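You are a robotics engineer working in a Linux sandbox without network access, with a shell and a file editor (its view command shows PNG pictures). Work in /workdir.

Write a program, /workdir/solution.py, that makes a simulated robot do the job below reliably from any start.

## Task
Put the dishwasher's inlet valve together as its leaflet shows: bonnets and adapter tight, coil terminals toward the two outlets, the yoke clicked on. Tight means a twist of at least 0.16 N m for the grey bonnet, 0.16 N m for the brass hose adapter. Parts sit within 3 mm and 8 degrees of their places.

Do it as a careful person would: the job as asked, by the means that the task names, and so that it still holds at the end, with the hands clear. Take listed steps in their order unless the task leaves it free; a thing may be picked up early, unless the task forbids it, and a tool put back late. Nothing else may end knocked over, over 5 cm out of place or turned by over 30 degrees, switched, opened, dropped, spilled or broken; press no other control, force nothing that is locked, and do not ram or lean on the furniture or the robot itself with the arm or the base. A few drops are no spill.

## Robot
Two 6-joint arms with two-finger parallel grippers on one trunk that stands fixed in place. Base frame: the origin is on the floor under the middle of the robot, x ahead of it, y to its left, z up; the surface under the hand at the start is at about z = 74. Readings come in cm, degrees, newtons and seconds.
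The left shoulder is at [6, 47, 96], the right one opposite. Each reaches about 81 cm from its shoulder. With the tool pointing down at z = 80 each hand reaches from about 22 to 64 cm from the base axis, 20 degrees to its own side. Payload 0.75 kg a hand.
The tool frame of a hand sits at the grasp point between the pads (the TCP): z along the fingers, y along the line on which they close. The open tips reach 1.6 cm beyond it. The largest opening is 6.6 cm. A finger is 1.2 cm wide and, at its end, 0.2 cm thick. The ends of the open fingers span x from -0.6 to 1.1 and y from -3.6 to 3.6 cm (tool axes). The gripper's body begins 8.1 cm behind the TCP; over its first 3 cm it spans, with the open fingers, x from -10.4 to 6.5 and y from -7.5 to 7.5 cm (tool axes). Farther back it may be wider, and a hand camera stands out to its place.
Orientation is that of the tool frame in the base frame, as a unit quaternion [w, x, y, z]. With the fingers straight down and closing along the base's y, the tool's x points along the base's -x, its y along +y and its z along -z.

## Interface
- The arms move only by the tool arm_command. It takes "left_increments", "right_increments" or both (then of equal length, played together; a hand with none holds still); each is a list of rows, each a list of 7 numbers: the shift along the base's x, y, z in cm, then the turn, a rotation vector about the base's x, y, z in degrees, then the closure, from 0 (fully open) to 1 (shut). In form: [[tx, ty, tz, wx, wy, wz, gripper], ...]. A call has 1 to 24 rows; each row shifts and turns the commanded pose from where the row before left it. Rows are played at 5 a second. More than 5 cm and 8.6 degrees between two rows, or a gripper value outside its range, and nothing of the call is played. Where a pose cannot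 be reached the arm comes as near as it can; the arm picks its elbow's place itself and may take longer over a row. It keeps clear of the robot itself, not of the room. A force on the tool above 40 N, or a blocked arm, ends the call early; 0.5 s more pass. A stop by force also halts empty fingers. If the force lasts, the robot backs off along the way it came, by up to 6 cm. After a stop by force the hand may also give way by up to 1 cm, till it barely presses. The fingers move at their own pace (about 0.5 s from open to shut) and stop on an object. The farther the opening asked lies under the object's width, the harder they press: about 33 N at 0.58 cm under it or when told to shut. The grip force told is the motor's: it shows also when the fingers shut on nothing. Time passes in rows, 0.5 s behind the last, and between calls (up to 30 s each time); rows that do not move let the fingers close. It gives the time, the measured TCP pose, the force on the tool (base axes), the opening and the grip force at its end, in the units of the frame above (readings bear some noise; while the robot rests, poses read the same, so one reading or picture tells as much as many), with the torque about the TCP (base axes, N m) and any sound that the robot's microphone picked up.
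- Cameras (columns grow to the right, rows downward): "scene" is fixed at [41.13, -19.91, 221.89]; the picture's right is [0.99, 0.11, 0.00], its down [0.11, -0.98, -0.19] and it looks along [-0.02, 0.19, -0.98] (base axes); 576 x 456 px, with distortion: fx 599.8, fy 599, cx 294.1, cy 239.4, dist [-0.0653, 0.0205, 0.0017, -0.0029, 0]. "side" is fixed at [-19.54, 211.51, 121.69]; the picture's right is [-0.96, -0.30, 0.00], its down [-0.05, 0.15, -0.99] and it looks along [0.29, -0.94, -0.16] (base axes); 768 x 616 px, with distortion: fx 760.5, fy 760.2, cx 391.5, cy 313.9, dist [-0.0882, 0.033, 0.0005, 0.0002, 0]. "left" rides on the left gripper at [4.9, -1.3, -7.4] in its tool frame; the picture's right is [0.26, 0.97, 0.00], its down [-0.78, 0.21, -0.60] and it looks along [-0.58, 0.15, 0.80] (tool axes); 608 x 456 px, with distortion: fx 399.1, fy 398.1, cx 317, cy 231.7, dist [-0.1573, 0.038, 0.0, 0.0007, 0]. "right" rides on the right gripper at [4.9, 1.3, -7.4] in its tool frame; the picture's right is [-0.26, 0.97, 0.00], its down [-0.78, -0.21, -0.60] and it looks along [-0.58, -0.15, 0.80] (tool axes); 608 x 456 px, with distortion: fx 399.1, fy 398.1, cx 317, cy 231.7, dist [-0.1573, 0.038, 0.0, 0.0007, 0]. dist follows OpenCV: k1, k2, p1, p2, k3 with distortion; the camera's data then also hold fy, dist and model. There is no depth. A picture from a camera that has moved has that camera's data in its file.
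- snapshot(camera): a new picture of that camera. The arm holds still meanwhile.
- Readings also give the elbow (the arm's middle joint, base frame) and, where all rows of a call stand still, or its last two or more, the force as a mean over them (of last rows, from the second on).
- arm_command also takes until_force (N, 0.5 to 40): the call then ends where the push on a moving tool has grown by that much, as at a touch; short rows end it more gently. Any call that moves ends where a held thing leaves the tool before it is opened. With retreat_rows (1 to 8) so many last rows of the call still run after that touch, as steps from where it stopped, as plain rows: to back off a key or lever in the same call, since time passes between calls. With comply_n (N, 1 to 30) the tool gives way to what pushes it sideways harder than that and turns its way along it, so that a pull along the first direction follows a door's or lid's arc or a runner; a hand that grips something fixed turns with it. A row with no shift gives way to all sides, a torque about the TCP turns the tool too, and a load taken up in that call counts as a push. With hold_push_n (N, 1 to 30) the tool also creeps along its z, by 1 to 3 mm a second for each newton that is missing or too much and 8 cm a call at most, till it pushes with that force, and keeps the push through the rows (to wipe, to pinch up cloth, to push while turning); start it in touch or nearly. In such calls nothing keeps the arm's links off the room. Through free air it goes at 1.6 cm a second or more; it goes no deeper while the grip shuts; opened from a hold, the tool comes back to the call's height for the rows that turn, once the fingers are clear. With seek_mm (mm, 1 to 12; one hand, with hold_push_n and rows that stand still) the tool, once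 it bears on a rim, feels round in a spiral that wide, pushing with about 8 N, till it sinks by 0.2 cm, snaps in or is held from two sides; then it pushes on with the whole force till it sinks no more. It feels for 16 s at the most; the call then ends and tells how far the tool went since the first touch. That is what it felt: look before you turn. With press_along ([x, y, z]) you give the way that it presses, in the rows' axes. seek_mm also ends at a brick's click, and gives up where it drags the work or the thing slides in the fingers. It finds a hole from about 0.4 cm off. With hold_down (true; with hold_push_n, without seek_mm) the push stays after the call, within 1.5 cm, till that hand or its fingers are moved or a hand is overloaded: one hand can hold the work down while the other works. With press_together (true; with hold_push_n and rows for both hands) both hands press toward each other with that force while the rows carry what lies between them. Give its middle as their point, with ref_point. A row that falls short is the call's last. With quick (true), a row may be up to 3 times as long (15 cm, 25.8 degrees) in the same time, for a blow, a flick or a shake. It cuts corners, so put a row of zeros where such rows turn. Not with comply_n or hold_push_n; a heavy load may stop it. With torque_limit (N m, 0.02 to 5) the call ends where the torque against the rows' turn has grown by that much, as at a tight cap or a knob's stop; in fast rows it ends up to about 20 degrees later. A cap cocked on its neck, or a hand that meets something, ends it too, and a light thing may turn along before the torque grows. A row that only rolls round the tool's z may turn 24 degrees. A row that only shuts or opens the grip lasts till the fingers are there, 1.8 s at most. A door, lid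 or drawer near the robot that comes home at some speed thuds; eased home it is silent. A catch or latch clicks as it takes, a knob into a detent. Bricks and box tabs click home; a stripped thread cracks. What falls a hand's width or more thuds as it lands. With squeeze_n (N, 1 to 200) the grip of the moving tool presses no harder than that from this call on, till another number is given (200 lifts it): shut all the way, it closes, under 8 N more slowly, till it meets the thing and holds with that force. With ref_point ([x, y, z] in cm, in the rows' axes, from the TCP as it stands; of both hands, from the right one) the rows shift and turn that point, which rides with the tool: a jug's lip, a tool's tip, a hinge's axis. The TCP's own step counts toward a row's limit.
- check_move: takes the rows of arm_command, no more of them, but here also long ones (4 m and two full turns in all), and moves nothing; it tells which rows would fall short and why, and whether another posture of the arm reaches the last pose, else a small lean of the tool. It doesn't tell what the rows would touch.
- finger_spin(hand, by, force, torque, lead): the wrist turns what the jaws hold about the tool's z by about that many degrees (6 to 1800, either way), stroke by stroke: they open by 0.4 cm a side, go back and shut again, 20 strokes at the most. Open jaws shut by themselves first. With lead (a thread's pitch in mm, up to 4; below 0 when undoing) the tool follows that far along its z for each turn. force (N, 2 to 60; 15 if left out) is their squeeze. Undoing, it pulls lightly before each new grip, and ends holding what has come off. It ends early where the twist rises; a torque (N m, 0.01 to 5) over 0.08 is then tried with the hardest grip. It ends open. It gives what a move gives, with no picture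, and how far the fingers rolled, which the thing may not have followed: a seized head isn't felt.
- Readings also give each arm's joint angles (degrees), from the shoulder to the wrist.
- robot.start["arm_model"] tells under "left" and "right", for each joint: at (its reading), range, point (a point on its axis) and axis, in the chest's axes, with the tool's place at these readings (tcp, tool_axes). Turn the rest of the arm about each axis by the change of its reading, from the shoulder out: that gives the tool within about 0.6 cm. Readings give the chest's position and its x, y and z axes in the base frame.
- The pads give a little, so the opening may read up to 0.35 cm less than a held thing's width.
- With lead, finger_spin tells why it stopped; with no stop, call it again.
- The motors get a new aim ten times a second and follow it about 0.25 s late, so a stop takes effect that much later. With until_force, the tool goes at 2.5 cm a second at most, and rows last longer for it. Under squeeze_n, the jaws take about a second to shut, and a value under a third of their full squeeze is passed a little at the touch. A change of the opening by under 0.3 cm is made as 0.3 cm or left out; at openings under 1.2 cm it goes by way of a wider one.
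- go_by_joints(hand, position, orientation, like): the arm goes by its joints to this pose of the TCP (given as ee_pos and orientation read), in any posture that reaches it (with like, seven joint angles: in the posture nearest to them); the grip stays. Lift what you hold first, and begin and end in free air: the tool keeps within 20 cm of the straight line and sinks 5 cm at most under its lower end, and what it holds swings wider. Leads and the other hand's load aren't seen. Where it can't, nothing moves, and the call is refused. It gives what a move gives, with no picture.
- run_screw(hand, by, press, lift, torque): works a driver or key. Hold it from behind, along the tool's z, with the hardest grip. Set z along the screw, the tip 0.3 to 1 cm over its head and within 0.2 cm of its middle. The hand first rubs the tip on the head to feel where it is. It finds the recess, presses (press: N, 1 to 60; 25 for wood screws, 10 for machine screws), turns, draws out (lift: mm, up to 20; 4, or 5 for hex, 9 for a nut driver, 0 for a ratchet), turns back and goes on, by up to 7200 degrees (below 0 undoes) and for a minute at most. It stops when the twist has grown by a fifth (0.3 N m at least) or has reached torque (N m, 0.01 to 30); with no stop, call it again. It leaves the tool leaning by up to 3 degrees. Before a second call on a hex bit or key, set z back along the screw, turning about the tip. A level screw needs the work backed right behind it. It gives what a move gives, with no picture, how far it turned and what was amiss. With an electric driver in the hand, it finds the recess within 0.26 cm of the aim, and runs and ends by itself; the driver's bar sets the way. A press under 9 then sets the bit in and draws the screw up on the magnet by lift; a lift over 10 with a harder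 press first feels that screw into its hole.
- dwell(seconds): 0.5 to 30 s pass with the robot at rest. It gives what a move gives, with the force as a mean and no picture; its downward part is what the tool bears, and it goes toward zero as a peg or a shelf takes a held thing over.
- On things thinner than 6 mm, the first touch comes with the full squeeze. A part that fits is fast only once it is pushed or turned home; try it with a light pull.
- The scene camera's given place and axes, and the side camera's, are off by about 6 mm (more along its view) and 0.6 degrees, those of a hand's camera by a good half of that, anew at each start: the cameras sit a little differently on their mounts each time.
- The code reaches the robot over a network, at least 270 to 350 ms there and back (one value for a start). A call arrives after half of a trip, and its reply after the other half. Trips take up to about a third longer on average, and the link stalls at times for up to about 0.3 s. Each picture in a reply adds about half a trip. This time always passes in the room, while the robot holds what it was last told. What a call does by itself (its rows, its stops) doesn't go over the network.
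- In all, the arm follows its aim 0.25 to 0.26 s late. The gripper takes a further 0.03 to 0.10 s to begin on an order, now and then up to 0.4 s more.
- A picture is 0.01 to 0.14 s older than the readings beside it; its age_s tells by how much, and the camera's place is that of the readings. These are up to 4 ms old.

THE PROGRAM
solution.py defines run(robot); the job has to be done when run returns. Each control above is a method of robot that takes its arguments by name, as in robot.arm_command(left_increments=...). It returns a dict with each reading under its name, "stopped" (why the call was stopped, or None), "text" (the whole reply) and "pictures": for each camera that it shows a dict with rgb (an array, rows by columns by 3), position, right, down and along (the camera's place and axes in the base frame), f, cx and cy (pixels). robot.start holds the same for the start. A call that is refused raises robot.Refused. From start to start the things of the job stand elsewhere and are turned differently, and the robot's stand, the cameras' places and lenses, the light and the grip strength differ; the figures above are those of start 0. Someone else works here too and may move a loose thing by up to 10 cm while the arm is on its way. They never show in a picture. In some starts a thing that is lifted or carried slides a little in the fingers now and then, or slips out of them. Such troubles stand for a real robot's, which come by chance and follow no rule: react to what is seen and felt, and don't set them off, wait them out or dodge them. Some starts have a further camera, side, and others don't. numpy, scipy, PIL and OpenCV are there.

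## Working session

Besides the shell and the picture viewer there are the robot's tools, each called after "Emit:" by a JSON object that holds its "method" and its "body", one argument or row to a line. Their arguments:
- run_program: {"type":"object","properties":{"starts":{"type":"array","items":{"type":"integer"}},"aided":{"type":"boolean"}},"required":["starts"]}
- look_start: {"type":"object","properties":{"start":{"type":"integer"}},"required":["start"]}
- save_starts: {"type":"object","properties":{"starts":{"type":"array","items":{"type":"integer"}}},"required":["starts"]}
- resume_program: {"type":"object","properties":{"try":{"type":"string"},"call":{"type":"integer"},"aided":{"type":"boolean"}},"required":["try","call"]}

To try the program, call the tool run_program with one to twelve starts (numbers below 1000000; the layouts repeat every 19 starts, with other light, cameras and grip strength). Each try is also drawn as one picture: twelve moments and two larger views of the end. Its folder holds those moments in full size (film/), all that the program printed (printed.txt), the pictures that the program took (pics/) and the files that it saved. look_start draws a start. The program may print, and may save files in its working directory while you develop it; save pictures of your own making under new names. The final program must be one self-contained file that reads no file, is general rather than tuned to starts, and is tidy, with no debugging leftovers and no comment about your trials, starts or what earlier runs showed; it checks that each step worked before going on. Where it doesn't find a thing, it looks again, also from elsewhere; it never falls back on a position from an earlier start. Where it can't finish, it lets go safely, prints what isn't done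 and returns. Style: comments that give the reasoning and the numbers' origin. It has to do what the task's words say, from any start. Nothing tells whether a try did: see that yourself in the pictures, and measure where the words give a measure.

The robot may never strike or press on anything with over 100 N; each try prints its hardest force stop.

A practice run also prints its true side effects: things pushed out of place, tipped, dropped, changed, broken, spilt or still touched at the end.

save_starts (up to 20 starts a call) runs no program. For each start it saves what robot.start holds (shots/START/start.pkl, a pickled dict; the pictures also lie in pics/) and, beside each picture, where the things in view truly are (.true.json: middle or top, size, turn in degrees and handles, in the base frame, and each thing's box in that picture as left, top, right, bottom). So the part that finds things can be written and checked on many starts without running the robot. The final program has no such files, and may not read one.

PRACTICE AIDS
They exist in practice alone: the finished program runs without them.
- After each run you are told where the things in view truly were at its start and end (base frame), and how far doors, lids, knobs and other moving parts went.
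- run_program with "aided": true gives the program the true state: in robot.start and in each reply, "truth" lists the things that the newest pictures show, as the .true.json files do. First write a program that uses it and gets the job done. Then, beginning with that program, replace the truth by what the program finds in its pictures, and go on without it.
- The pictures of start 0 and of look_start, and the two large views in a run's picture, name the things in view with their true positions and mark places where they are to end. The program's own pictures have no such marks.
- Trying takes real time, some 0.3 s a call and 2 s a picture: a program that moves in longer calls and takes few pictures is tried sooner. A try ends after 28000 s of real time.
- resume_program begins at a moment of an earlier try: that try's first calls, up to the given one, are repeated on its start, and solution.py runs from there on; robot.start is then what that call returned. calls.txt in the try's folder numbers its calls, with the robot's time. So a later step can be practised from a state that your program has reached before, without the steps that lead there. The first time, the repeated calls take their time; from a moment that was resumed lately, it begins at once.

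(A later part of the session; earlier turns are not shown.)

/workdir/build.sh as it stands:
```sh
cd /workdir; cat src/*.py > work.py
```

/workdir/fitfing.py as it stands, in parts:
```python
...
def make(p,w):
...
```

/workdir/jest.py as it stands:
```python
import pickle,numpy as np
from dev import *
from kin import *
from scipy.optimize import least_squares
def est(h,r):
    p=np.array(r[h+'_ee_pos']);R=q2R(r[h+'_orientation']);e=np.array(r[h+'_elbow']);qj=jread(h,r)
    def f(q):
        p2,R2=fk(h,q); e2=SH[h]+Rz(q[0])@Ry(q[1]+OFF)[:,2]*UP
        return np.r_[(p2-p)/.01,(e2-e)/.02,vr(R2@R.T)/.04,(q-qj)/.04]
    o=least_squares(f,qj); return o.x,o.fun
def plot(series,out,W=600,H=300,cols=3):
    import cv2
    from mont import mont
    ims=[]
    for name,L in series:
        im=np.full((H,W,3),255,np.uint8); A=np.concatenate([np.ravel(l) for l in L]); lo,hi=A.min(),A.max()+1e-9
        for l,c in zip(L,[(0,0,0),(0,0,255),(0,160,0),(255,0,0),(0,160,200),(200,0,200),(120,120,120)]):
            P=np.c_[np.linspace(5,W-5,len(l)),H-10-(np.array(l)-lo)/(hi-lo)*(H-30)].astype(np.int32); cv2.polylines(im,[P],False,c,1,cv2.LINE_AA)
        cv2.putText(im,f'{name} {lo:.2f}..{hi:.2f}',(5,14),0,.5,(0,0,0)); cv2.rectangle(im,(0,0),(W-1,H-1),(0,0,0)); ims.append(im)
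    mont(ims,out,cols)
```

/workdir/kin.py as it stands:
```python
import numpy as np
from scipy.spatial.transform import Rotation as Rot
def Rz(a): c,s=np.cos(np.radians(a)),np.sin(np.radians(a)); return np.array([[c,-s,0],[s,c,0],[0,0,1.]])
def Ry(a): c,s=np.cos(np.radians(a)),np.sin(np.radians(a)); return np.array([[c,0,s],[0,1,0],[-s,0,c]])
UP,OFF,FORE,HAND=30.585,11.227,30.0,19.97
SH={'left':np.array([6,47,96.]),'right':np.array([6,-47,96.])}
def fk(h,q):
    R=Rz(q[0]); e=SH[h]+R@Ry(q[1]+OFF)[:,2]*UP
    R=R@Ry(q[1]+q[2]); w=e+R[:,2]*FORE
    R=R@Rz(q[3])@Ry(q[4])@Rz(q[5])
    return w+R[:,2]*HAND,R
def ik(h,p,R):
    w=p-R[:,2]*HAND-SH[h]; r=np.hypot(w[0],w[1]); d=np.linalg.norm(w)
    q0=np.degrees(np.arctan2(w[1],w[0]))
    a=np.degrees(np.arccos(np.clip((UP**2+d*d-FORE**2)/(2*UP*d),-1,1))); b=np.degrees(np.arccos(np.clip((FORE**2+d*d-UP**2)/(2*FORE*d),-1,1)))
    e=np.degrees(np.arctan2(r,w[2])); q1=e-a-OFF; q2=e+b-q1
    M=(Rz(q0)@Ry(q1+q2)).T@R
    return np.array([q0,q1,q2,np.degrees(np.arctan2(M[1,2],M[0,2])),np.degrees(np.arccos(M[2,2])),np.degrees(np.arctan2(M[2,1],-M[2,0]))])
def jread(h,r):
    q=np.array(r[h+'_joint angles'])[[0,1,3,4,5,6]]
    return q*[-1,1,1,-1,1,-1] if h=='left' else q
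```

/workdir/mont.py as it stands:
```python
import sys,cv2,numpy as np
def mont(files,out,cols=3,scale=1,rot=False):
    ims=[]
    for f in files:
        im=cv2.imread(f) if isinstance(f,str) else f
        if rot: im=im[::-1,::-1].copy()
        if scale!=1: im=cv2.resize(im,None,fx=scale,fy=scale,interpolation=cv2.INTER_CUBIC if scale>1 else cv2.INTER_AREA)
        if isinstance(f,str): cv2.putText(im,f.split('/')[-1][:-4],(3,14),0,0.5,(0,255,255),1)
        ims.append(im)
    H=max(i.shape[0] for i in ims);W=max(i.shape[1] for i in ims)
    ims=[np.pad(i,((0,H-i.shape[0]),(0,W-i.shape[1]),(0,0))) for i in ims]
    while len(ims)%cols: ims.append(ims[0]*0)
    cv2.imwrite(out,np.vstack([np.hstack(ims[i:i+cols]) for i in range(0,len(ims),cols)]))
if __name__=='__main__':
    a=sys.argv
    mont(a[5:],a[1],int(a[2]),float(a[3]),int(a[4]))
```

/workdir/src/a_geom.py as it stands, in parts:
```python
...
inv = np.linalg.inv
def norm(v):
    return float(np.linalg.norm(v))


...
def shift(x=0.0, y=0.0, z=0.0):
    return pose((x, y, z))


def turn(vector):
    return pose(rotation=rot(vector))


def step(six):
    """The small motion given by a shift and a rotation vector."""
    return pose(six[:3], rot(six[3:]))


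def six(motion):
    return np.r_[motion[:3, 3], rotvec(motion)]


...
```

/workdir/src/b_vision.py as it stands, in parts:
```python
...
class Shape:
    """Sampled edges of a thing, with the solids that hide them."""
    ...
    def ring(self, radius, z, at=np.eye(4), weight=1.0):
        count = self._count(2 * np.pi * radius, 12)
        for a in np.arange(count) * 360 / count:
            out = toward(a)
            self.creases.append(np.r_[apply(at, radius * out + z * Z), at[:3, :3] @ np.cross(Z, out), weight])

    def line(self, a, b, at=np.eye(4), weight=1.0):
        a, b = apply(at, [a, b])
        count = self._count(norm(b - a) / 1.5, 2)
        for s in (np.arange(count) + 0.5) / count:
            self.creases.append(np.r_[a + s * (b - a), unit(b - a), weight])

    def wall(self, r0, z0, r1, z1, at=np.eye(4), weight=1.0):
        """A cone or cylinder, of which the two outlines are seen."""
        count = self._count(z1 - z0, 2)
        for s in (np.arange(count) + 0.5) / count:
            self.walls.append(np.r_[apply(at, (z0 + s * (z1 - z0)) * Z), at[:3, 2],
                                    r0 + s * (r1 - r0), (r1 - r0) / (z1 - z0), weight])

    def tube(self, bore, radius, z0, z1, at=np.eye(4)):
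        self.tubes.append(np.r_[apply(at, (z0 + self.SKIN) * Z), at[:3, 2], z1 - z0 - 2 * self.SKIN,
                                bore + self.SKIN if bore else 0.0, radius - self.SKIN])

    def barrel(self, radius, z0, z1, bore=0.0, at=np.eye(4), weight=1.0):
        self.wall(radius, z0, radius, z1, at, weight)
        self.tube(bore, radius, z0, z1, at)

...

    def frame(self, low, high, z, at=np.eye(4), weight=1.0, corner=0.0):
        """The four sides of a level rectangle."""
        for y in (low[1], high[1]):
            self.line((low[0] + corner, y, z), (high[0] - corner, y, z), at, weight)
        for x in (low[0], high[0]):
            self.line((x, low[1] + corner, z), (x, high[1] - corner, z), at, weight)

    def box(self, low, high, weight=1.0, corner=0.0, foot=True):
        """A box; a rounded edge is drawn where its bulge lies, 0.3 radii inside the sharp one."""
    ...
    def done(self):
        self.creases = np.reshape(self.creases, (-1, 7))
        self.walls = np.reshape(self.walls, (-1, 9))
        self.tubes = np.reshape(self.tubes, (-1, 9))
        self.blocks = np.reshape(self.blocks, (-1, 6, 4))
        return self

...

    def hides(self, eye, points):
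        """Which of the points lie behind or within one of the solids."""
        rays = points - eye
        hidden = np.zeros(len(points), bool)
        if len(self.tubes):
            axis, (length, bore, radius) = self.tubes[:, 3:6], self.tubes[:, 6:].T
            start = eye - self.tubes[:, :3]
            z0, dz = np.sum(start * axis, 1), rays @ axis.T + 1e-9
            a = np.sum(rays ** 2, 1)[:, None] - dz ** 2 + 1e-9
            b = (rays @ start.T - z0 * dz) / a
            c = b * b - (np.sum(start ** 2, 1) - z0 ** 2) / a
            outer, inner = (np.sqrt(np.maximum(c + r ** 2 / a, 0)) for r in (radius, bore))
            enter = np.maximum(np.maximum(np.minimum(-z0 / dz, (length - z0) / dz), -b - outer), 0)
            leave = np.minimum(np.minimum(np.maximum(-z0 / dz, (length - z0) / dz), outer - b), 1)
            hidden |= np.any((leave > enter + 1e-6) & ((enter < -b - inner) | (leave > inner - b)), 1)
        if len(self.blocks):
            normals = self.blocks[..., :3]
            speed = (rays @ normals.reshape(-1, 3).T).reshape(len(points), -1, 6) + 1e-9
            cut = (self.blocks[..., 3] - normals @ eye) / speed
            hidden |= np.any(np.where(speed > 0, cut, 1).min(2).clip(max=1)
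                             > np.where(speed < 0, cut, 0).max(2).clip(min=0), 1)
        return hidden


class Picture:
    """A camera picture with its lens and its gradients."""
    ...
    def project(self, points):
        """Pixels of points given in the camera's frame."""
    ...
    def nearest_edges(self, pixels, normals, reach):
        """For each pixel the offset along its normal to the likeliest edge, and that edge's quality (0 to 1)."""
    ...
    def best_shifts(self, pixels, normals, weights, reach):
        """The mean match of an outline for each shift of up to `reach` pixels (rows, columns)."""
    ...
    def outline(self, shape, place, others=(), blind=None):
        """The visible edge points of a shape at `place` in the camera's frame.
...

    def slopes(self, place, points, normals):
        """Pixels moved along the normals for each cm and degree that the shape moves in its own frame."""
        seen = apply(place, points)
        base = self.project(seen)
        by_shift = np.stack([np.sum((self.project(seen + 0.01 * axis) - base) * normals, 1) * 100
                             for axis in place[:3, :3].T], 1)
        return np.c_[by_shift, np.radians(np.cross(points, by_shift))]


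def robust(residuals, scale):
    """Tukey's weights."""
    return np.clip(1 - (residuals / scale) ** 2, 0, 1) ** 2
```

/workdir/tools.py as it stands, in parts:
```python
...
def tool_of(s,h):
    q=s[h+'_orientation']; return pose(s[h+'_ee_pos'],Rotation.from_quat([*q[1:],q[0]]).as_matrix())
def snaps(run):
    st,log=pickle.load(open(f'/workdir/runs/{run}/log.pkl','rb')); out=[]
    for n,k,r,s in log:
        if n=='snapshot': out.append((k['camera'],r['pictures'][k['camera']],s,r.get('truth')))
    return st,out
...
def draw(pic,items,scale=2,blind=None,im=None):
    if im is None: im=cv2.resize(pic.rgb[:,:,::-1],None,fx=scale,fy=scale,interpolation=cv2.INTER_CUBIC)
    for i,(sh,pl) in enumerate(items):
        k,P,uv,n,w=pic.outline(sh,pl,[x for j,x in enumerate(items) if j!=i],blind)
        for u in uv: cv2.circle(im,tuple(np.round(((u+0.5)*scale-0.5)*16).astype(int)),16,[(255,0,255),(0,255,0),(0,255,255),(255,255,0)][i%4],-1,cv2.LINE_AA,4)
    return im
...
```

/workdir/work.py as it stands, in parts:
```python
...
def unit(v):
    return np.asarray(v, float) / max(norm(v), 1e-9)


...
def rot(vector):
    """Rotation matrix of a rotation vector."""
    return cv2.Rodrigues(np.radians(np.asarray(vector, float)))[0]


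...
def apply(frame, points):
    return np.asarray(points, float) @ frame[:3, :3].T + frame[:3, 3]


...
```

View /workdir/v/a.png

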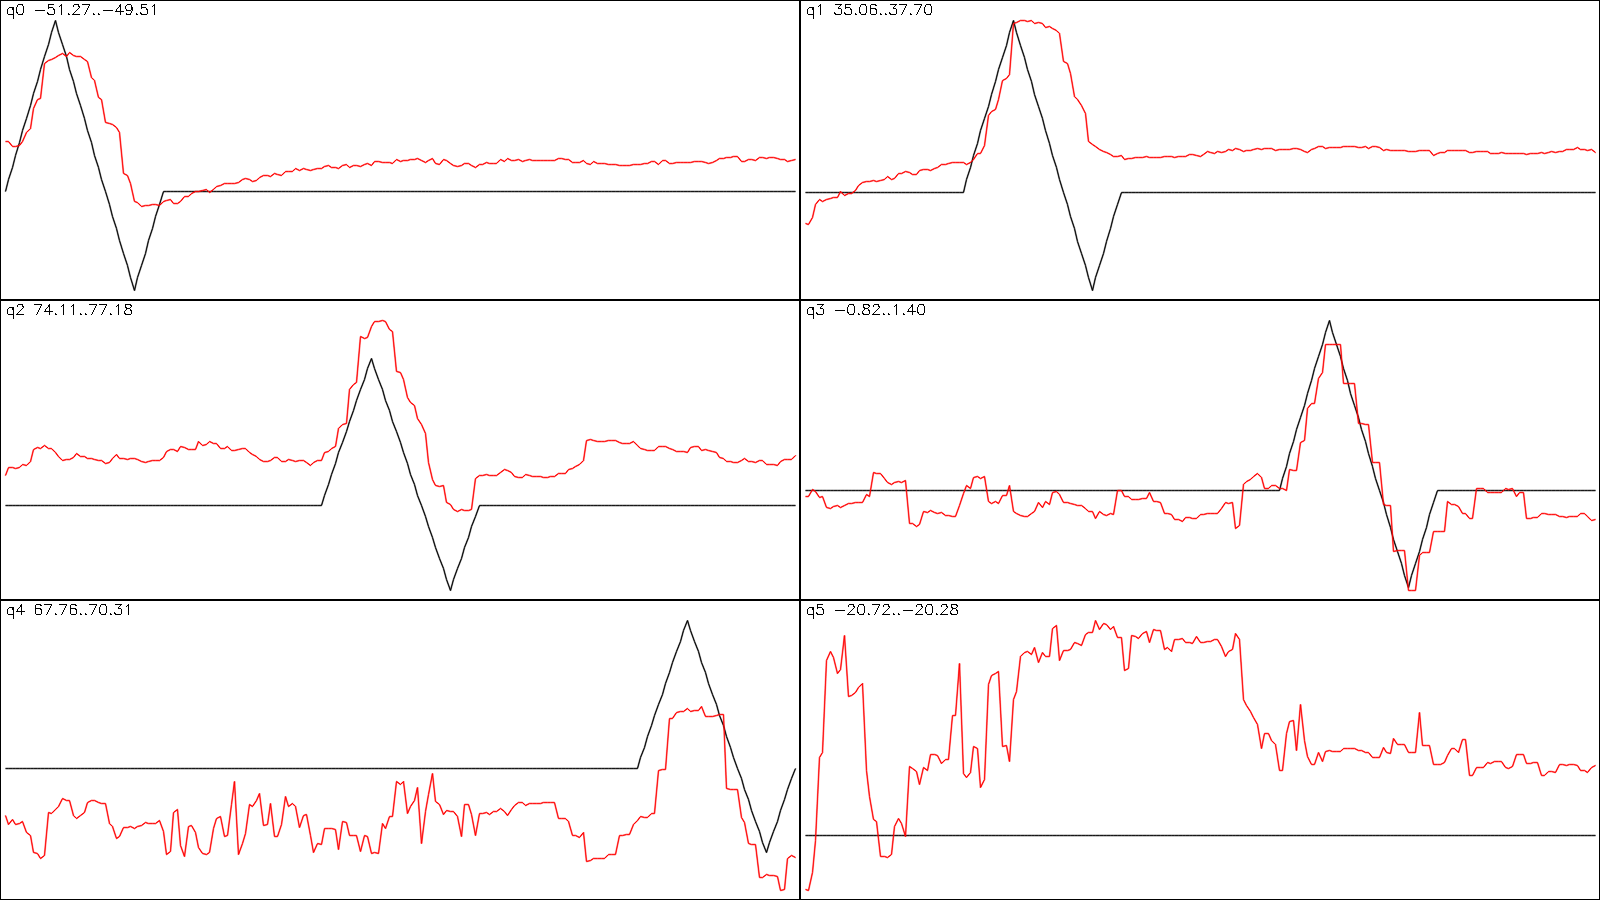

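```bash
cd /workdir
cat >> src/a_geom.py <<'E'


def adjoint(frame):
    """The matrix that carries a small motion from a frame's own axes to its parent's."""
    result = np.kron(np.eye(2), frame[:3, :3])
    result[:3, 3:] = np.radians(np.cross(frame[:3, 3], frame[:3, :3].T).T)
    return result
E
cat > src/c_belief.py <<'E'


# ----------------------------------------------------------------------------
# One Kalman filter holds the errors of both arms and the poses of all things.
# Each picture thus calibrates the arm while it places the things in view.
# ----------------------------------------------------------------------------
class Belief:
    def __init__(self):
        self.links = []
        self.cov = np.zeros((0, 0))

    def add(self, link, sigma):
        """Makes room for a link's six unknowns and returns their place in the state."""
        self.links.append(link)
        self.cov = np.pad(self.cov, (0, 6))
        self.cov[-6:, -6:] = np.diag(np.square(sigma))
        return slice(len(self.cov) - 6, len(self.cov))

    def relation(self, link, reference):
        """A link's pose in the reference's frame (None: the base frame), and its slopes by the state."""
        place, slopes = link.chain()
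        if reference is not None:
            origin, origin_slopes = reference.chain()
            place = inv(origin) @ place
            slopes = slopes - adjoint(inv(place)) @ origin_slopes
        return place, slopes

    def spread(self, link, reference):
        slopes = self.relation(link, reference)[1]
        return slopes @ self.cov @ slopes.T

    def surprise(self, link, reference, measured, information):
        """By how many standard deviations a measured pose differs from the expected one."""
        place, slopes = self.relation(link, reference)
        error = six(inv(place) @ measured)
        weight = np.linalg.solve(np.eye(6) + information @ slopes @ self.cov @ slopes.T, information)
        return float(np.sqrt(abs(error @ weight @ error)))

    def update(self, link, reference, measured, information):
        place, slopes = self.relation(link, reference)
        cross = self.cov @ slopes.T
        gain = cross @ np.linalg.solve(np.eye(6) + information @ slopes @ cross, information)
        change = gain @ six(inv(place) @ measured)
        self.cov -= gain @ cross.T
        self.cov = (self.cov + self.cov.T) / 2
        for each in self.links:
            each.correct(change[each.index])


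class Link:
    """An uncertain pose, fixed to a parent link or (None) to the base frame."""

    def __init__(self, belief, parent, local, sigma):
        self.belief, self.parent, self.local = belief, parent, local
        self.index = belief.add(self, sigma)

    def correct(self, change):
        self.local = self.local @ step(change)

    def parent_chain(self):
        return self.parent.chain() if self.parent else (np.eye(4), np.zeros((6, len(self.belief.cov))))

    def chain(self):
        """The pose in the base frame, and how it moves in its own axes with each number of the state."""
        origin, slopes = self.parent_chain()
        slopes = adjoint(inv(self.local)) @ slopes
        slopes[:, self.index] += np.eye(6)
        return origin @ self.local, slopes

    @property
    def pose(self):
        return self.parent.pose @ self.local if self.parent else self.local

    def attach(self, parent):
        """Hands the link over to another parent without moving it."""
        self.local, slopes = self.belief.relation(self, parent)
        self.parent = parent
        cov = self.belief.cov
        cov[self.index] = slopes @ cov
        cov[:, self.index] = cov @ slopes.T

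    def in_own_axes(self, sigma):
        """The covariance of errors that are given along the parent's axes."""
        axes = adjoint(pose(rotation=self.local[:3, :3].T))
        return axes @ np.diag(np.square(sigma)) @ axes.T

    def loosen(self, sigma):
        self.belief.cov[self.index, self.index] += self.in_own_axes(sigma)

    def reset(self, parent, local, sigma):
        self.parent, self.local = parent, local
        self.belief.cov[self.index] = self.belief.cov[:, self.index] = 0
        self.loosen(sigma)
E
cat > src/d_kin.py <<'E'


# ----------------------------------------------------------------------------
# The arms. Lengths and ranges are those of the robot's arm_model; joints are
# waist, shoulder, elbow, forearm roll, wrist pitch and hand roll.
# ----------------------------------------------------------------------------
UPPER_ARM, FOREARM, HAND = np.array([5.955, 0.0, 30.0]), 30.0, 19.97
JOINT_AXES = (Z, Y, Y, Z, Y, Z)
JOINT_LINKS = (shift(), pose(UPPER_ARM), shift(z=FOREARM), shift(), shift(), shift(z=HAND))
# Inside the stops; the elbow and the wrist pitch also stay clear of straight, where Cartesian rows get stuck.
JOINT_LOW = np.array([-170, -95, 26, -165, 12, -168])
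JOINT_HIGH = np.array([170, 68, 165, 165, 123, 168])


def joint_frames(shoulder, joints):
    """The frame behind each joint and, last, the tool's."""
    frames, frame = [], pose(shoulder)
    for angle, axis, link in zip(joints, JOINT_AXES, JOINT_LINKS):
        frames.append(frame @ turn(angle * axis))
        frame = frames[-1] @ link
    return frames + [frame]


def joint_angles(shoulder, tools):
    """Inverse kinematics (elbow up) of one tool pose or a stack; out of reach, the elbow comes out straight."""
    wrist = tools[..., :3, 3] - HAND * tools[..., :3, 2] - shoulder
    reach, upper = np.linalg.norm(wrist, axis=-1), norm(UPPER_ARM)
    waist = np.arctan2(wrist[..., 1], wrist[..., 0])
    chord = np.arccos(wrist[..., 2] / reach)
    at_shoulder, at_wrist = (np.arccos(np.clip((a * a + reach ** 2 - b * b) / (2 * a * reach), -1, 1))
                             for a, b in ((upper, FOREARM), (FOREARM, upper)))
    lift, slope = chord - at_shoulder - np.arctan2(UPPER_ARM[0], UPPER_ARM[2]), chord + at_wrist
    side = np.stack([-np.sin(waist), np.cos(waist), 0 * waist], -1)
    along = np.stack([np.cos(waist) * np.sin(slope), np.sin(waist) * np.sin(slope), np.cos(slope)], -1)
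    m = np.stack([np.cross(side, along), side, along], -2) @ tools[..., :3, :3]
    return np.degrees(np.stack([waist, lift, slope - lift, np.arctan2(m[..., 1, 2], m[..., 0, 2]),
                                np.arccos(m[..., 2, 2].clip(-1, 1)), np.arctan2(m[..., 2, 1], -m[..., 2, 0])], -1))


def joint_room(joints):
    """Degrees left to the nearest limit."""
    return np.minimum(joints - JOINT_LOW, JOINT_HIGH - joints).min(-1)


class Tool:
    """Where the fingers truly are: the read joint angles plus unknown offsets, on a base that is a little off."""

    def __init__(self, belief, shoulder):
        self.base = Link(belief, None, pose(shoulder), (0.8, 0.8, 0.8, 0.5, 0.5, 0.5))
        # The fingertips lie 2 to 6 degrees off the readings, and most of that arises in the wrist.
        self.index = belief.add(self, (0.7, 0.7, 0.7, 4, 4, 4))
        self.offsets = np.zeros(6)
        self.joints = np.zeros(6)

    def correct(self, change):
        self.offsets += change

    def frames(self, joints):
        return [self.base.local @ frame for frame in joint_frames((0, 0, 0), joints + self.offsets)]

    def joints_for(self, tools):
        """The joint readings at which the tool truly has the given pose (or stack of poses)."""
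        return joint_angles(0, inv(self.base.local) @ tools) - self.offsets

    @property
    def pose(self):
        return self.frames(self.joints)[-1]

    def chain(self):
        base, slopes = self.base.chain()
        *frames, tool = self.frames(self.joints)
        back = inv(tool)
        slopes = adjoint(back @ base) @ slopes
        slopes[:, self.index] = np.stack([adjoint(back @ f)[:, 3:] @ a for f, a in zip(frames, JOINT_AXES)], 1)
        return tool, slopes
E
sh build.sh; python3 - <<'E'
from tools import *
import kin
rng=np.random.default_rng(0)
q=rng.uniform(JOINT_LOW,JOINT_HIGH,(5,6)); q[:,1]=abs(q[:,1])/2;q[:,2]=q[:,2]/2+20
for a in q:
    T=joint_frames(kin.SH['left'],a)[-1]; p,R=kin.fk('left',a); print(norm(T[:3,3]-p),joint_angles(kin.SH['left'],T)-a)
b=Belief(); t=Tool(b,kin.SH['left']); t.joints=q[0]; cam=Link(b,t,step([4.9,1,-7,20,30,70]),[1]*6); th=Link(b,None,step([40,0,74,0,0,30]),[1]*6)
pl,J=b.relation(th,cam); dx=rng.normal(size=24)*0.01
for l in b.links: l.correct(dx[l.index])
print(six(inv(pl)@b.relation(th,cam)[0])*100,J@dx*100)
for i in range(19):
    s=pickle.load(open(f'shots/{i}/start.pkl','rb')); m=s['arm_model']
    print(m['left']['point'][1],m['right']['point'][1],s['chest position'],six(inv(tool_of(s,'left'))@Picture(s['pictures']['left']).given),s['left_ee_pos'],s['right_ee_pos'])
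E
```

```text
0.0003544428457675537 [ 0.  0. -0.  0. -0.  0.]
0.0003544428457652052 [ 0. -0.  0.  0.  0. -0.]
0.00035444284577251854 [ 0. -0.  0. -0.  0. -0.]
0.0003544428457607348 [ 0. -0.  0. -0.  0.  0.]
0.0003544428457377811 [ 0. -0.  0.  0.  0.  0.]
[-1.55  4.16 -1.81 -0.24 -0.2  -3.02] [-1.55  4.16 -1.81 -0.24 -0.2  -3.02]
[6.0, 47.0, 0.0] [6.0, -47.0, 0.0] [0.0, 0.0, 96.01] [  4.87  -1.25  -7.36 -31.27 -24.06  72.38] [33.63, 32.57, 97.91] [34.89, -3.54, 95.2]
[6.0, 47.0, 0.0] [6.0, -47.0, 0.0] [0.0, 0.01, 96.01] [  4.9   -1.23  -7.37 -31.19 -23.97  72.55] [33.64, 10.64, 98.59] [35.33, -22.3, 107.48]
[6.0, 47.0, 0.0] [6.0, -47.0, 0.0] [-0.01, 0.01, 96.01] [  4.93  -1.31  -7.39 -31.22 -23.95  72.35] [34.25, 29.89, 104.15] [28.55, -3.9, 105.22]
[6.0, 47.0, 0.0] [6.0, -47.0, 0.0] [0.01, 0.01, 96.0] [  4.79  -1.32  -7.39 -31.08 -24.01  72.48] [34.34, 69.67, 105.07] [35.18, -22.65, 102.65]
[6.0, 47.0, 0.0] [6.0, -47.0, 0.0] [-0.01, 0.0, 96.0] [  4.93  -1.28  -7.38 -31.09 -24.05  72.53] [36.42, 20.46, 100.43] [32.15, -14.47, 105.6]
[6.0, 47.0, 0.0] [6.0, -47.0, 0.0] [-0.0, -0.0, 96.02] [  4.86  -1.22  -7.37 -31.24 -23.88  72.39] [32.25, 14.52, 100.64] [28.1, -6.38, 95.37]
[6.0, 47.0, 0.0] [6.0, -47.0, 0.0] [0.02, -0.0, 96.0] [  4.9   -1.31  -7.39 -31.14 -24.11  72.42] [37.08, 19.26, 101.1] [32.27, -14.28, 100.19]
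[6.0, 47.0, 0.0] [6.0, -47.0, 0.0] [0.0, 0.0, 95.99] [  4.83  -1.36  -7.38 -31.16 -24.    72.44] [39.44, 30.6, 99.06] [33.18, -11.87, 98.41]
[6.0, 47.0, 0.0] [6.0, -47.0, 0.0] [-0.01, 0.01, 96.0] [  4.88  -1.23  -7.41 -31.19 -23.89  72.45] [32.25, 14.61, 100.59] [32.08, -14.92, 105.22]
[6.0, 47.0, 0.0] [6.0, -47.0, 0.0] [-0.01, -0.01, 95.99] [  4.84  -1.29  -7.37 -31.24 -24.07  72.35] [31.11, 16.87, 105.3] [34.04, -8.94, 98.23]
[6.0, 47.0, 0.0] [6.0, -47.0, 0.0] [0.0, 0.01, 96.01] [  4.79  -1.29  -7.38 -31.17 -23.99  72.5 ] [31.24, 16.62, 104.02] [39.7, -12.44, 95.27]
[6.0, 47.0, 0.0] [6.0, -47.0, 0.0] [0.02, 0.01, 96.01] [  4.87  -1.22  -7.38 -31.33 -24.09  72.39] [31.49, 16.13, 108.2] [33.64, -10.4, 101.38]
[6.0, 47.0, 0.0] [6.0, -47.0, 0.0] [-0.01, -0.01, 96.01] [  4.91  -1.25  -7.4  -31.28 -24.    72.43] [33.32, 11.7, 102.07] [33.36, -11.22, 99.66]
[6.0, 47.0, 0.0] [6.0, -47.0, 0.0] [0.01, -0.01, 96.0] [  4.85  -1.22  -7.35 -31.16 -24.01  72.44] [26.65, 11.36, 107.23] [35.51, -21.91, 100.63]
[6.0, 47.0, 0.0] [6.0, -47.0, 0.0] [-0.02, 0.0, 96.0] [  4.94  -1.41  -7.31 -31.18 -24.02  72.45] [34.72, 23.37, 102.18] [33.97, -9.38, 101.92]
[6.0, 47.0, 0.0] [6.0, -47.0, 0.0] [0.01, 0.0, 96.0] [  4.81  -1.36  -7.4  -31.18 -23.99  72.41] [32.65, 13.49, 102.25] [35.75, -21.52, 101.32]
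[6.0, 47.0, 0.0] [6.0, -47.0, 0.0] [-0.0, 0.01, 95.99] [  4.93  -1.34  -7.43 -31.18 -23.88  72.43] [31.89, 15.37, 102.07] [32.72, -13.16, 99.38]
[6.0, 47.0, 0.0] [6.0, -47.0, 0.0] [0.0, 0.02, 96.02] [  4.8   -1.28  -7.38 -31.1  -24.05  72.51] [35.09, 3.0, 97.76] [34.39, -23.75, 105.24]
[6.0, 47.0, 0.0] [6.0, -47.0, 0.0] [-0.01, 0.0, 95.99] [  4.86  -1.25  -7.39 -31.16 -23.9   72.59] [31.51, 16.21, 105.94] [34.51, -7.12, 102.42]
```

```bash
cd /workdir && python3 - <<'E'
from tools import *
for run in ('005_start16','005_start17','004_start0'):
    st,S=snaps(run)
    for h in ('left','right'):
        M=np.array([six(inv(tool_of(s,h))@Picture(d).given) for c,d,s,_ in S if c==h])
        print(run,h,np.median(M,0),M.std(0),'start',six(inv(tool_of(st,h))@Picture(st['pictures'][h]).given))
np.set_printoptions(precision=4)
for h in ('left','right'):
    M=[]
    for i in range(19):
        s=pickle.load(open(f'shots/{i}/start.pkl','rb')); M.append(six(inv(tool_of(s,h))@Picture(s['pictures'][h]).given))
    print(np.mean(M,0),np.std(M,0)); print(step(np.mean(M,0)))
print(S[3][1]['position'],S[3][1]['right'],S[3][1]['dist'])
st,log=pickle.load(open(f'/workdir/runs/004_start0/log.pkl','rb'))
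print([r for n,k,r,s in log if n=='snapshot'][0].keys())
E
```

```text
005_start16 left [  4.89  -1.32  -7.39 -31.16 -23.89  72.41] [0.05 0.05 0.04 0.15 0.13 0.17] start [  4.93  -1.34  -7.43 -31.18 -23.88  72.43]
005_start16 right [  4.86   1.28  -7.32 -25.72 -33.33 100.8 ] [0.04 0.03 0.03 0.11 0.13 0.16] start [  4.87   1.26  -7.32 -25.61 -33.23 100.79]
005_start17 left [  4.85  -1.26  -7.38 -31.13 -23.96  72.51] [0.05 0.06 0.04 0.1  0.1  0.23] start [  4.8   -1.28  -7.38 -31.1  -24.05  72.51]
005_start17 right [  4.86   1.29  -7.34 -25.67 -33.35 100.85] [0.04 0.03 0.03 0.12 0.16 0.2 ] start [  4.86   1.3   -7.34 -25.62 -33.36 100.89]
004_start0 left [  4.91  -1.28  -7.4  -31.22 -24.06  72.43] [0.02 0.03 0.04 0.1  0.14 0.12] start [  4.87  -1.25  -7.36 -31.27 -24.06  72.38]
004_start0 right [  4.9    1.3   -7.34 -25.71 -33.44 100.79] [0.04 0.02 0.07 0.21 0.16 0.12] start [  4.86   1.25  -7.32 -25.69 -33.42 100.87]
[  4.8675  -1.283   -7.3795 -31.1869 -23.9963  72.4471] [0.0479 0.0533 0.0231 0.0645 0.0684 0.0637]
[[ 0.2558 -0.7755 -0.5772  4.8675]
 [ 0.9667  0.2051  0.1529 -1.283 ]
 [-0.0002 -0.5971  0.8021 -7.3795]
 [ 0.      0.      0.      1.    ]]
[  4.8585   1.2843  -7.3156 -25.6928 -33.3433 100.8509] [0.0131 0.014  0.0246 0.0785 0.0934 0.0627]
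[[-0.2567 -0.7756 -0.5766  4.8585]
 [ 0.9665 -0.2064 -0.1526  1.2843]
 [-0.0006 -0.5965  0.8026 -7.3156]
 [ 0.      0.      0.      1.    ]]
[19.65 36.22 82.98] [ 0.3883  0.907  -0.1628] [-0.1573  0.038   0.      0.0007  0.    ]
dict_keys(['stopped', 'text', 'taken', 'truth', 'pictures'])
```

```bash
cd /workdir && python3 - <<'E'
from tools import *
st,S=snaps('004_start0')
L=[(1,129,64),(2,129,45),(52,133,35),(5,131,48),(6,125,68),(7,129,36),(14,125,68),(29,125,46),(23,133,22),(25,45,20),(16,120,68),(19,68,36),(20,105,38),(18,125,45),(46,145,40),(47,125,35),(48,118,35),(11,120,35),(40,140,52),(42,140,55)]
ims=[]
for i,u,v in L:
    im=S[i][1]['rgb'][:,:,::-1]; im=np.pad(im,((200,200),(200,200),(0,0))); u=int(u*2.5)+200; v=int(v*2.5)+200
    r=70 if i in(1,2,52,5,6,7,14,29,25,20) else 130 if i not in (40,42) else 180
    c=cv2.resize(im[v-r:v+r,u-r:u+r],(380,380),interpolation=cv2.INTER_CUBIC)[::-1,::-1]
    ims.append((255*(c/255.)**0.7).astype(np.uint8))
mont(ims,'v/a.png',5)
E
```

```text
(no output)
```

View /workdir/v/a.png

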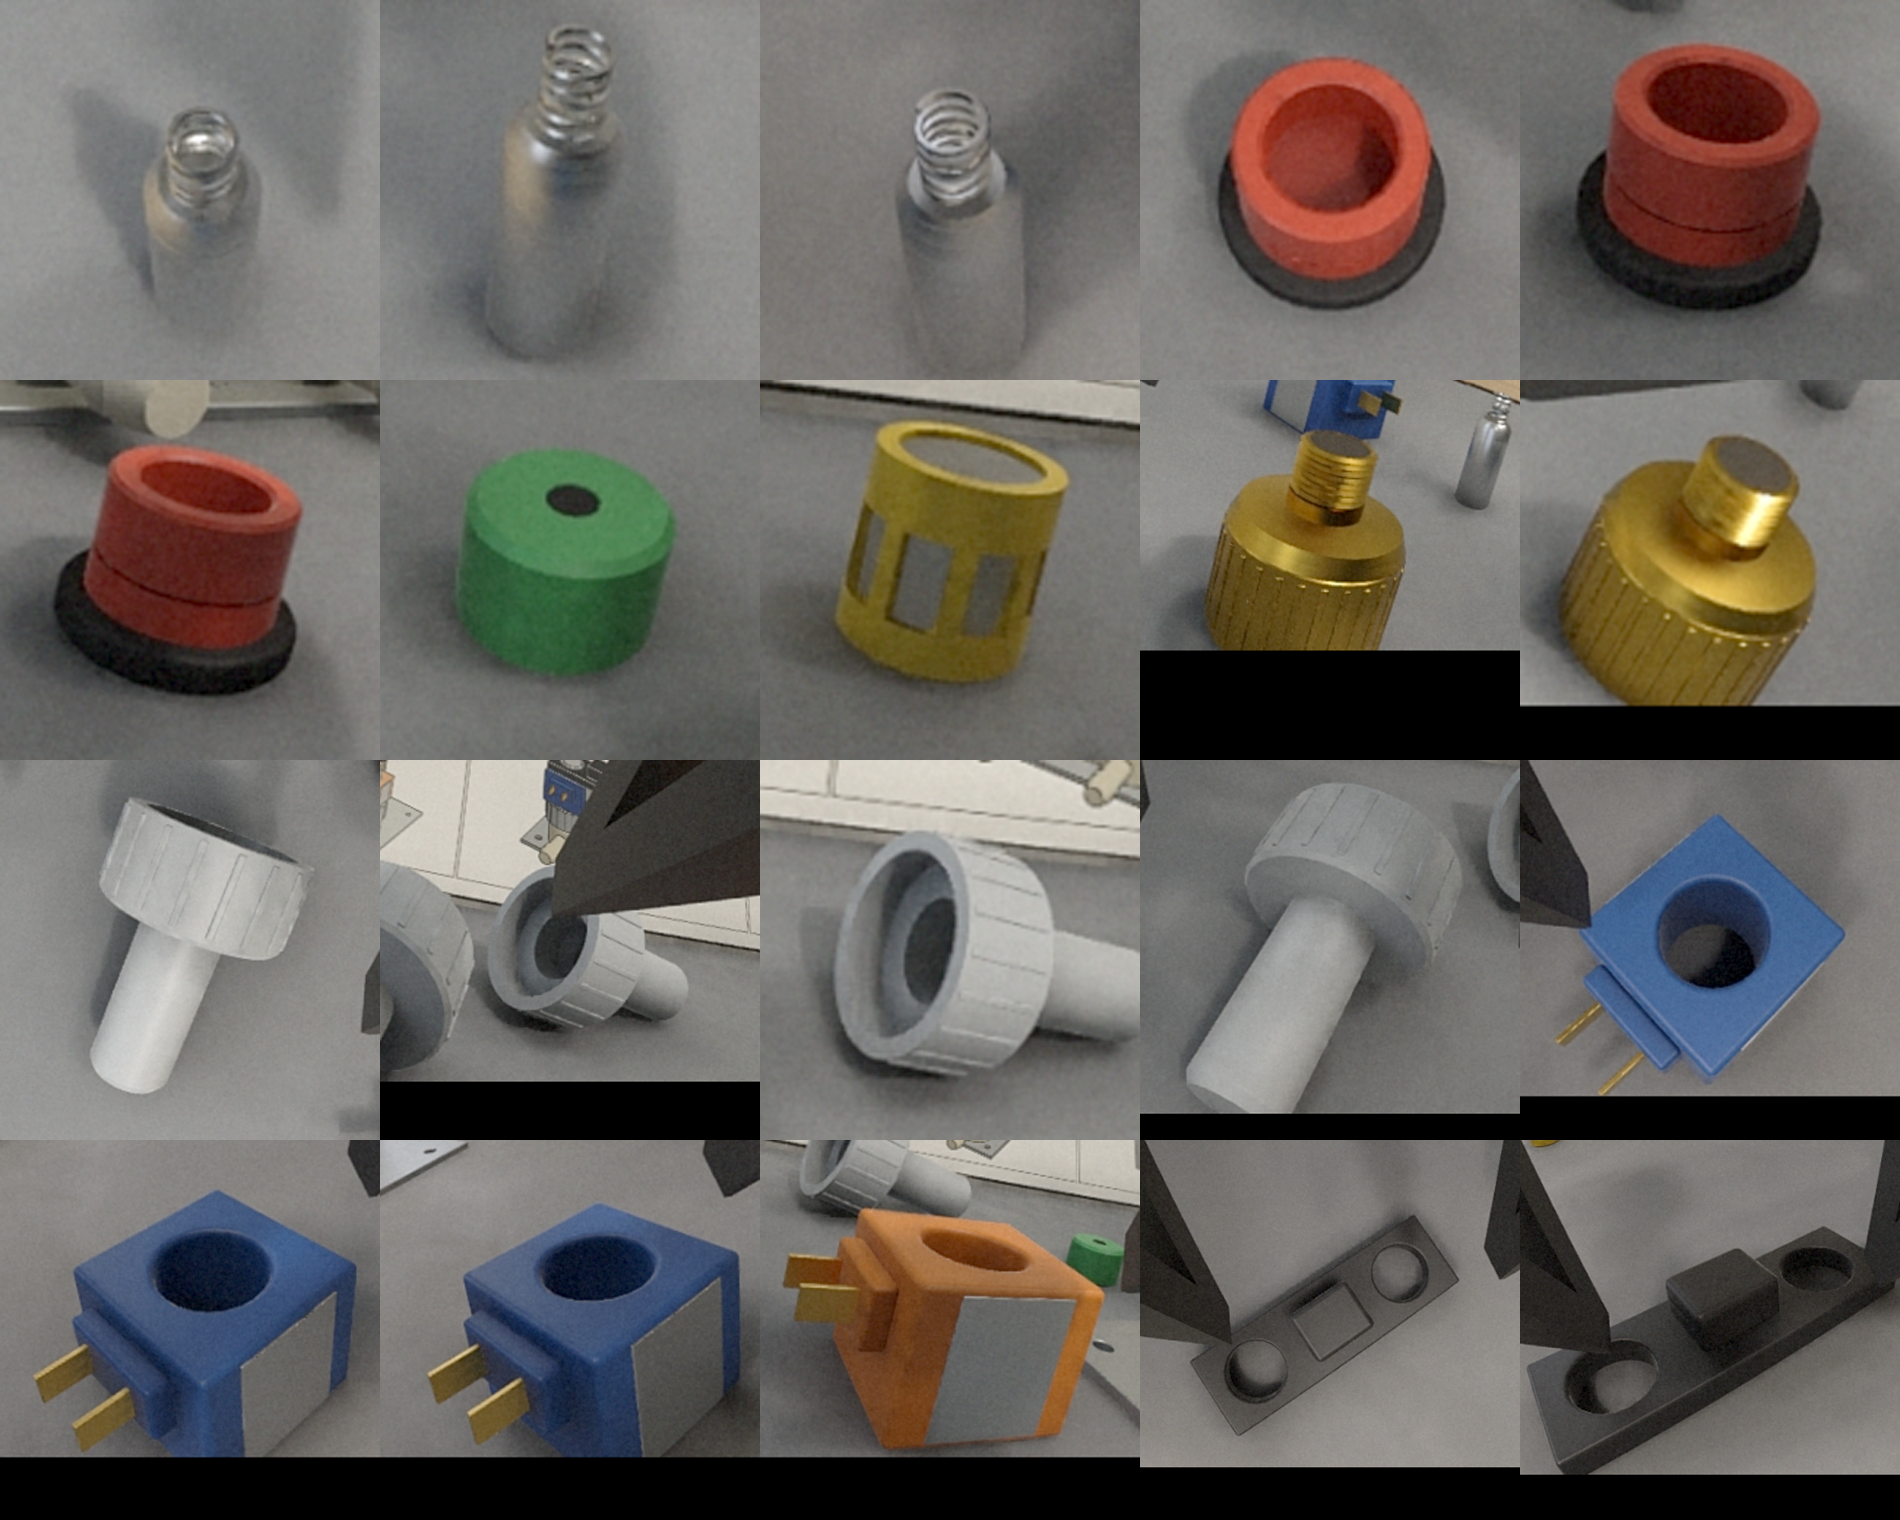

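```bash
cd /workdir && python3 - <<'E'
import re
s=open('src/b_vision.py').read()
s=s.replace('''    def hides(self, eye, points):''','''    def distance(self, points):
        """How far each point is from the solids (below 0: within one)."""
        result = np.full(len(points), np.inf)
        if len(self.tubes):
            axis, (length, bore, radius) = self.tubes[:, 3:6], self.tubes[:, 6:].T
            out = points[:, None] - self.tubes[:, :3]
            z = np.sum(out * axis, 2)
            r = np.sqrt(np.maximum(np.sum(out * out, 2) - z * z, 0))
            gaps = np.stack([np.maximum(r - radius, np.where(bore > 0, bore - r, -np.inf)),
                             np.maximum(-z, z - length)], -1)
            result = self._beyond(gaps)
        if len(self.blocks):
            gaps = np.einsum("pk,bfk->pbf", points, self.blocks[..., :3]) - self.blocks[..., 3]
            result = np.minimum(result, self._beyond(gaps))
        return result - self.SKIN

    @staticmethod
    def _beyond(gaps):
        return (np.linalg.norm(gaps.clip(min=0), axis=2) + gaps.max(2).clip(max=0)).min(1)

    def hides(self, eye, points):''')
s=s.replace('''    def frame(self, low''','''    def frustum(self, near, far):
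        """A solid between two level rectangles, each given as (x0, x1, y0, y1, z)."""
        corners = np.array([[(r[i], r[j], r[4]) for i, j in ((0, 2), (1, 2), (1, 3), (0, 3))] for r in (near, far)])
        faces = [*corners[:, :3], *([corners[0, i - 1], corners[0, i], corners[1, i]] for i in range(4))]
        rows = []
        for a, b, c in faces:
            normal = unit(np.cross(b - a, c - a))
            normal *= np.sign(normal @ (a - corners.mean((0, 1))))
            rows.append(np.r_[normal, normal @ a - self.SKIN])
        self.blocks.append(np.array(rows))

    def frame(self, low''')
s=s.replace('''    def slopes(self, place, points, normals):
        """Pixels moved along the normals for each cm and degree that the shape moves in its own frame."""''','''    def slopes(self, place, points, normals):
        """Pixels moved along the normals for each cm and degree that the shape moves in its own frame."""''')
s+='''

def match(picture, shape, place, cov, others=()):
    """Fits a shape to a picture, from a first guess of its place in the camera's frame with covariance `cov`.

    Returns the place, its information matrix, the share of the outline that lies on edges, and the share
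    of the outline that is in view.
    """
    free = picture.outline(shape, place)[4].sum()
    _, points, pixels, normals, weights = picture.outline(shape, place, others)
    if len(points) < 8:
        return place, np.zeros((6, 6)), 0.0, 0.0
    slopes = picture.slopes(place, points, normals)
    doubt = np.sqrt(np.sum(slopes @ cov * slopes, 1))
    change = np.zeros(6)
    if doubt.max() > 2:
        # Too vague for the nearest edges to be the right ones: first slide the whole outline about.
        middle = np.tile(points.mean(0), (2, 1))
        gain = picture.slopes(place, middle, np.eye(2))
        scatter = gain @ cov @ gain.T + np.eye(2)
        reach = int(min(3 * np.sqrt(scatter.diagonal().max()) + 2, 90))
        shifts = np.stack(np.meshgrid(*[np.arange(-reach, reach + 1)] * 2), -1)
        merit = picture.best_shifts(pixels, normals, weights, reach)
        merit -= 0.006 * np.sum(shifts @ inv(scatter) * shifts, 2)
        aim = picture.project(apply(place, middle[0])) + shifts.reshape(-1, 2)[merit.argmax()]
        for _ in range(3):
            miss = aim - picture.project(apply(place @ step(change), middle[0]))
            change += cov @ gain.T @ np.linalg.solve(scatter, miss)
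    for reach in [r for r in (10, 7, 5, 3.5) if r < 1.5 * doubt.max()] + [2.5, 2, 2]:
        here = place @ step(change)
        _, points, pixels, normals, weights = picture.outline(shape, here, others)
        if len(points) < 8:
            return place, np.zeros((6, 6)), 0.0, 0.0
        offsets, quality = picture.nearest_edges(pixels, normals, reach)
        slopes = picture.slopes(here, points, normals)
        wanted = offsets + slopes @ change
        for scale in (1.5, 1.0, 0.7, 0.6):
            # An edge is good to a third of the reach, or 0.7 pixels in the last rounds.
            trust = weights * quality * robust(wanted - slopes @ change, scale * reach) / (reach / 3) ** 2
            information = slopes.T @ (slopes * trust[:, None])
            change = cov @ np.linalg.solve(np.eye(6) + information @ cov, slopes.T @ (trust * wanted))
    support = np.sum(weights * quality * robust(wanted - slopes @ change, 2.0)) / weights.sum()
    return place @ step(change), information, float(support), float(weights.sum() / max(free, 1e-6))
'''
open('src/b_vision.py','w').write(s)
E
cat > shapes_dev.py <<'E'
from work import *
def diaphragm(fr=1.2,fz=.27,fe=.05,cr=.95,cb=.68,h=1.6,ce=.04,fl=.6):
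    s=Shape(.15); s.barrel(fr,0,fz); s.ring(fr-fe,fz); s.ring(fr-fe,0.02); s.barrel(cr,fz,h,cb); s.tube(0,cr,0,fl); s.ring(cr,fz); s.ring(cr-ce,h); s.ring(cb,h); return s.done()
def restrictor(r=.95,h=1.3,c=.1,cz=.1,dr=.25,be=.03):
    s=Shape(.15); s.barrel(r,0,h-cz); s.tube(0,r-c,0,h); s.ring(r-be,0); s.ring(r,h-cz); s.ring(r-c,h,weight=.5); s.ring(dr,h); return s.done()
def strainer(r=.95,h=2.,b=.72,te=.02,be=.02):
    s=Shape(.15); s.barrel(r,0,h); s.ring(r-be,0); s.ring(r-te,h); s.ring(b,h); return s.done()
def plunger(r=.6,h=3.0,c=.15,cz=.2,sr=.35,H=4.0):
    s=Shape(.15); s.barrel(r,0,h); s.ring(r,0,weight=.5); s.ring(r,h,weight=.5); s.ring(r-c,h+cz,weight=.5); s.ring(sr,H,weight=2); s.wall(sr,h+cz,sr,H); return s.done()
def adapter(r=1.7,h=2.1,r2=1.45,h2=2.4,nr=.62,H=3.8,dr=.5,b=1.4,be=.02,nz=2.9,ne=.05):
    s=Shape(.2); s.barrel(r,0,h,b); s.ring(r-be,0); s.ring(r,h); s.ring(r2,h2); s.tube(0,r2,h-.3,h2); s.barrel(nr,nz,H); s.tube(0,nr-.1,h2,nz); s.ring(nr-ne,H); s.ring(dr,H); s.ring(b,0); return s.done()
def bonnet(r=2.1,h=2.0,b=1.8,tr=.88,H=6.0,te=.1,tb=.68,fz=1.3,e0=.03,e1=.05):
    s=Shape(.2); s.barrel(r,0,h,b); s.tube(tb,r,fz,h); s.ring(r-e0,0); s.ring(b,0); s.ring(r-e1,h); s.barrel(tr,h,H-.1); s.ring(tr-te,H); s.ring(tr,h,weight=.5); s.ring(tb,fz); return s.done()
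def coil(a=1.8,a2=1.8,h=3.0,b=.95,c=.12,tx=1.1,ty=2.3,tz0=1.3,tz1=2.6,bx=.55,by=3.3,bz0=1.6,bz1=2.25,py=1.15,pz0=.1,pz1=2.9,px=1.82):
    s=Shape(.2); s.box((-a,-a2,0),(a,a2,h),corner=c); s.ring(b,h); s.ring(b,0)
    s.box((-tx,-ty,tz0),(tx,-a2+.1,tz1),.5,c)
    for k in (-1,1):
        for z in (bz0,bz1): s.line((k*bx,-ty,z),(k*bx,-by,z))
        s.line((k*bx,-by,bz0),(k*bx,-by,bz1))
        for y in (-py,py): s.line((k*px,y,pz0),(k*px,y,pz1))
    return s.done()
def yoke(l=4.7,w=1.5,t=.8,hx=3.0,hr=.95,bx=1.1,by=.9,h=2.0,c=.1,c2=.15):
    s=Shape(.2); s.box((-l,-w,0),(l,w,t),corner=c); s.box((-bx,-by,t),(bx,by,h),.5,c2,foot=False)
    for k in (-1,1): s.ring(hr,t,shift(k*hx)); s.ring(hr,0,shift(k*hx))
    return s.done()
def block(l=4,w=1.8,h=1.6,hx=2.0,hr=.7):
    s=Shape(.3); s.box((-l,-w,0),(l,w,h),corner=.1)
    for k in (-1,1): s.ring(hr,h,shift(k*hx))
    return s.done()
def body(px=6.2,y0=-2.6,y1=7.4,pt=.3,hx=5.2,hy0=-1.4,hy1=6.2,hr=.267,sx=3.,iy=5.4,sr=1.6,sb=1.28,sz=3.4,sf=2.83,dr=.38,br=1.79,bz=2.2,ir=1.25,ib=1.01,iz=5.,jr=1.44,jz=2.5,oz=1.24,orr=.59,oy=-4.71,cw=1.06,cz=1.87,dw=.975,dz=1.86,st=1.724,it=1.33,oe=.49):
    import fitbody
    return fitbody.make(px,y0,y1,pt,hx,hy0,hy1,hr,sx,0,iy,sr,sb,sz,sf,dr,br,bz,ir,ib,iz,jr,jz,oz,orr,oy,cw,cz,dw,dz,st,it,oe)
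MAKE=dict(diaphragm=diaphragm,restrictor=restrictor,strainer=strainer,plunger=plunger,adapter=adapter,bonnet=bonnet,coil=coil,yoke=yoke,block=block,body=body)
def kind_of(t): return next((k for k in ('block','diaphragm','restrictor','strainer','plunger','adapter','bonnet','coil','yoke','body') if k in t['name']),None)
def place_of(t):
    k=kind_of(t); R=rot([0,0,t['yaw']])
    if k=='bonnet' and t['tilt']>20: R=R@rot([0,t['tilt'],0])
    c={'body':(0,1.35,2.5),'coil':(0,-.75,1.5)}.get(k,(0,0,t['size'][2]/2))
    return pose(t['centre'],R)@pose(np.negative(c))
E
sh build.sh; python3 - <<'E'
from tools import *
from shapes_dev import *
st,S=snaps('004_start0')
ims=[]
for i in (1,5,16,20,25,45,47,40,28):
    h,d,s,tr=S[i]; pic=Picture(d); items=[]
    for t in st['truth']:
        k=kind_of(t)
        if k: items.append((MAKE[k](),inv(pic.given)@place_of(t)))
    ims.append(draw(pic,items,1))
mont(ims,'v/a.png',3)
E
```

```text
(no output)
```

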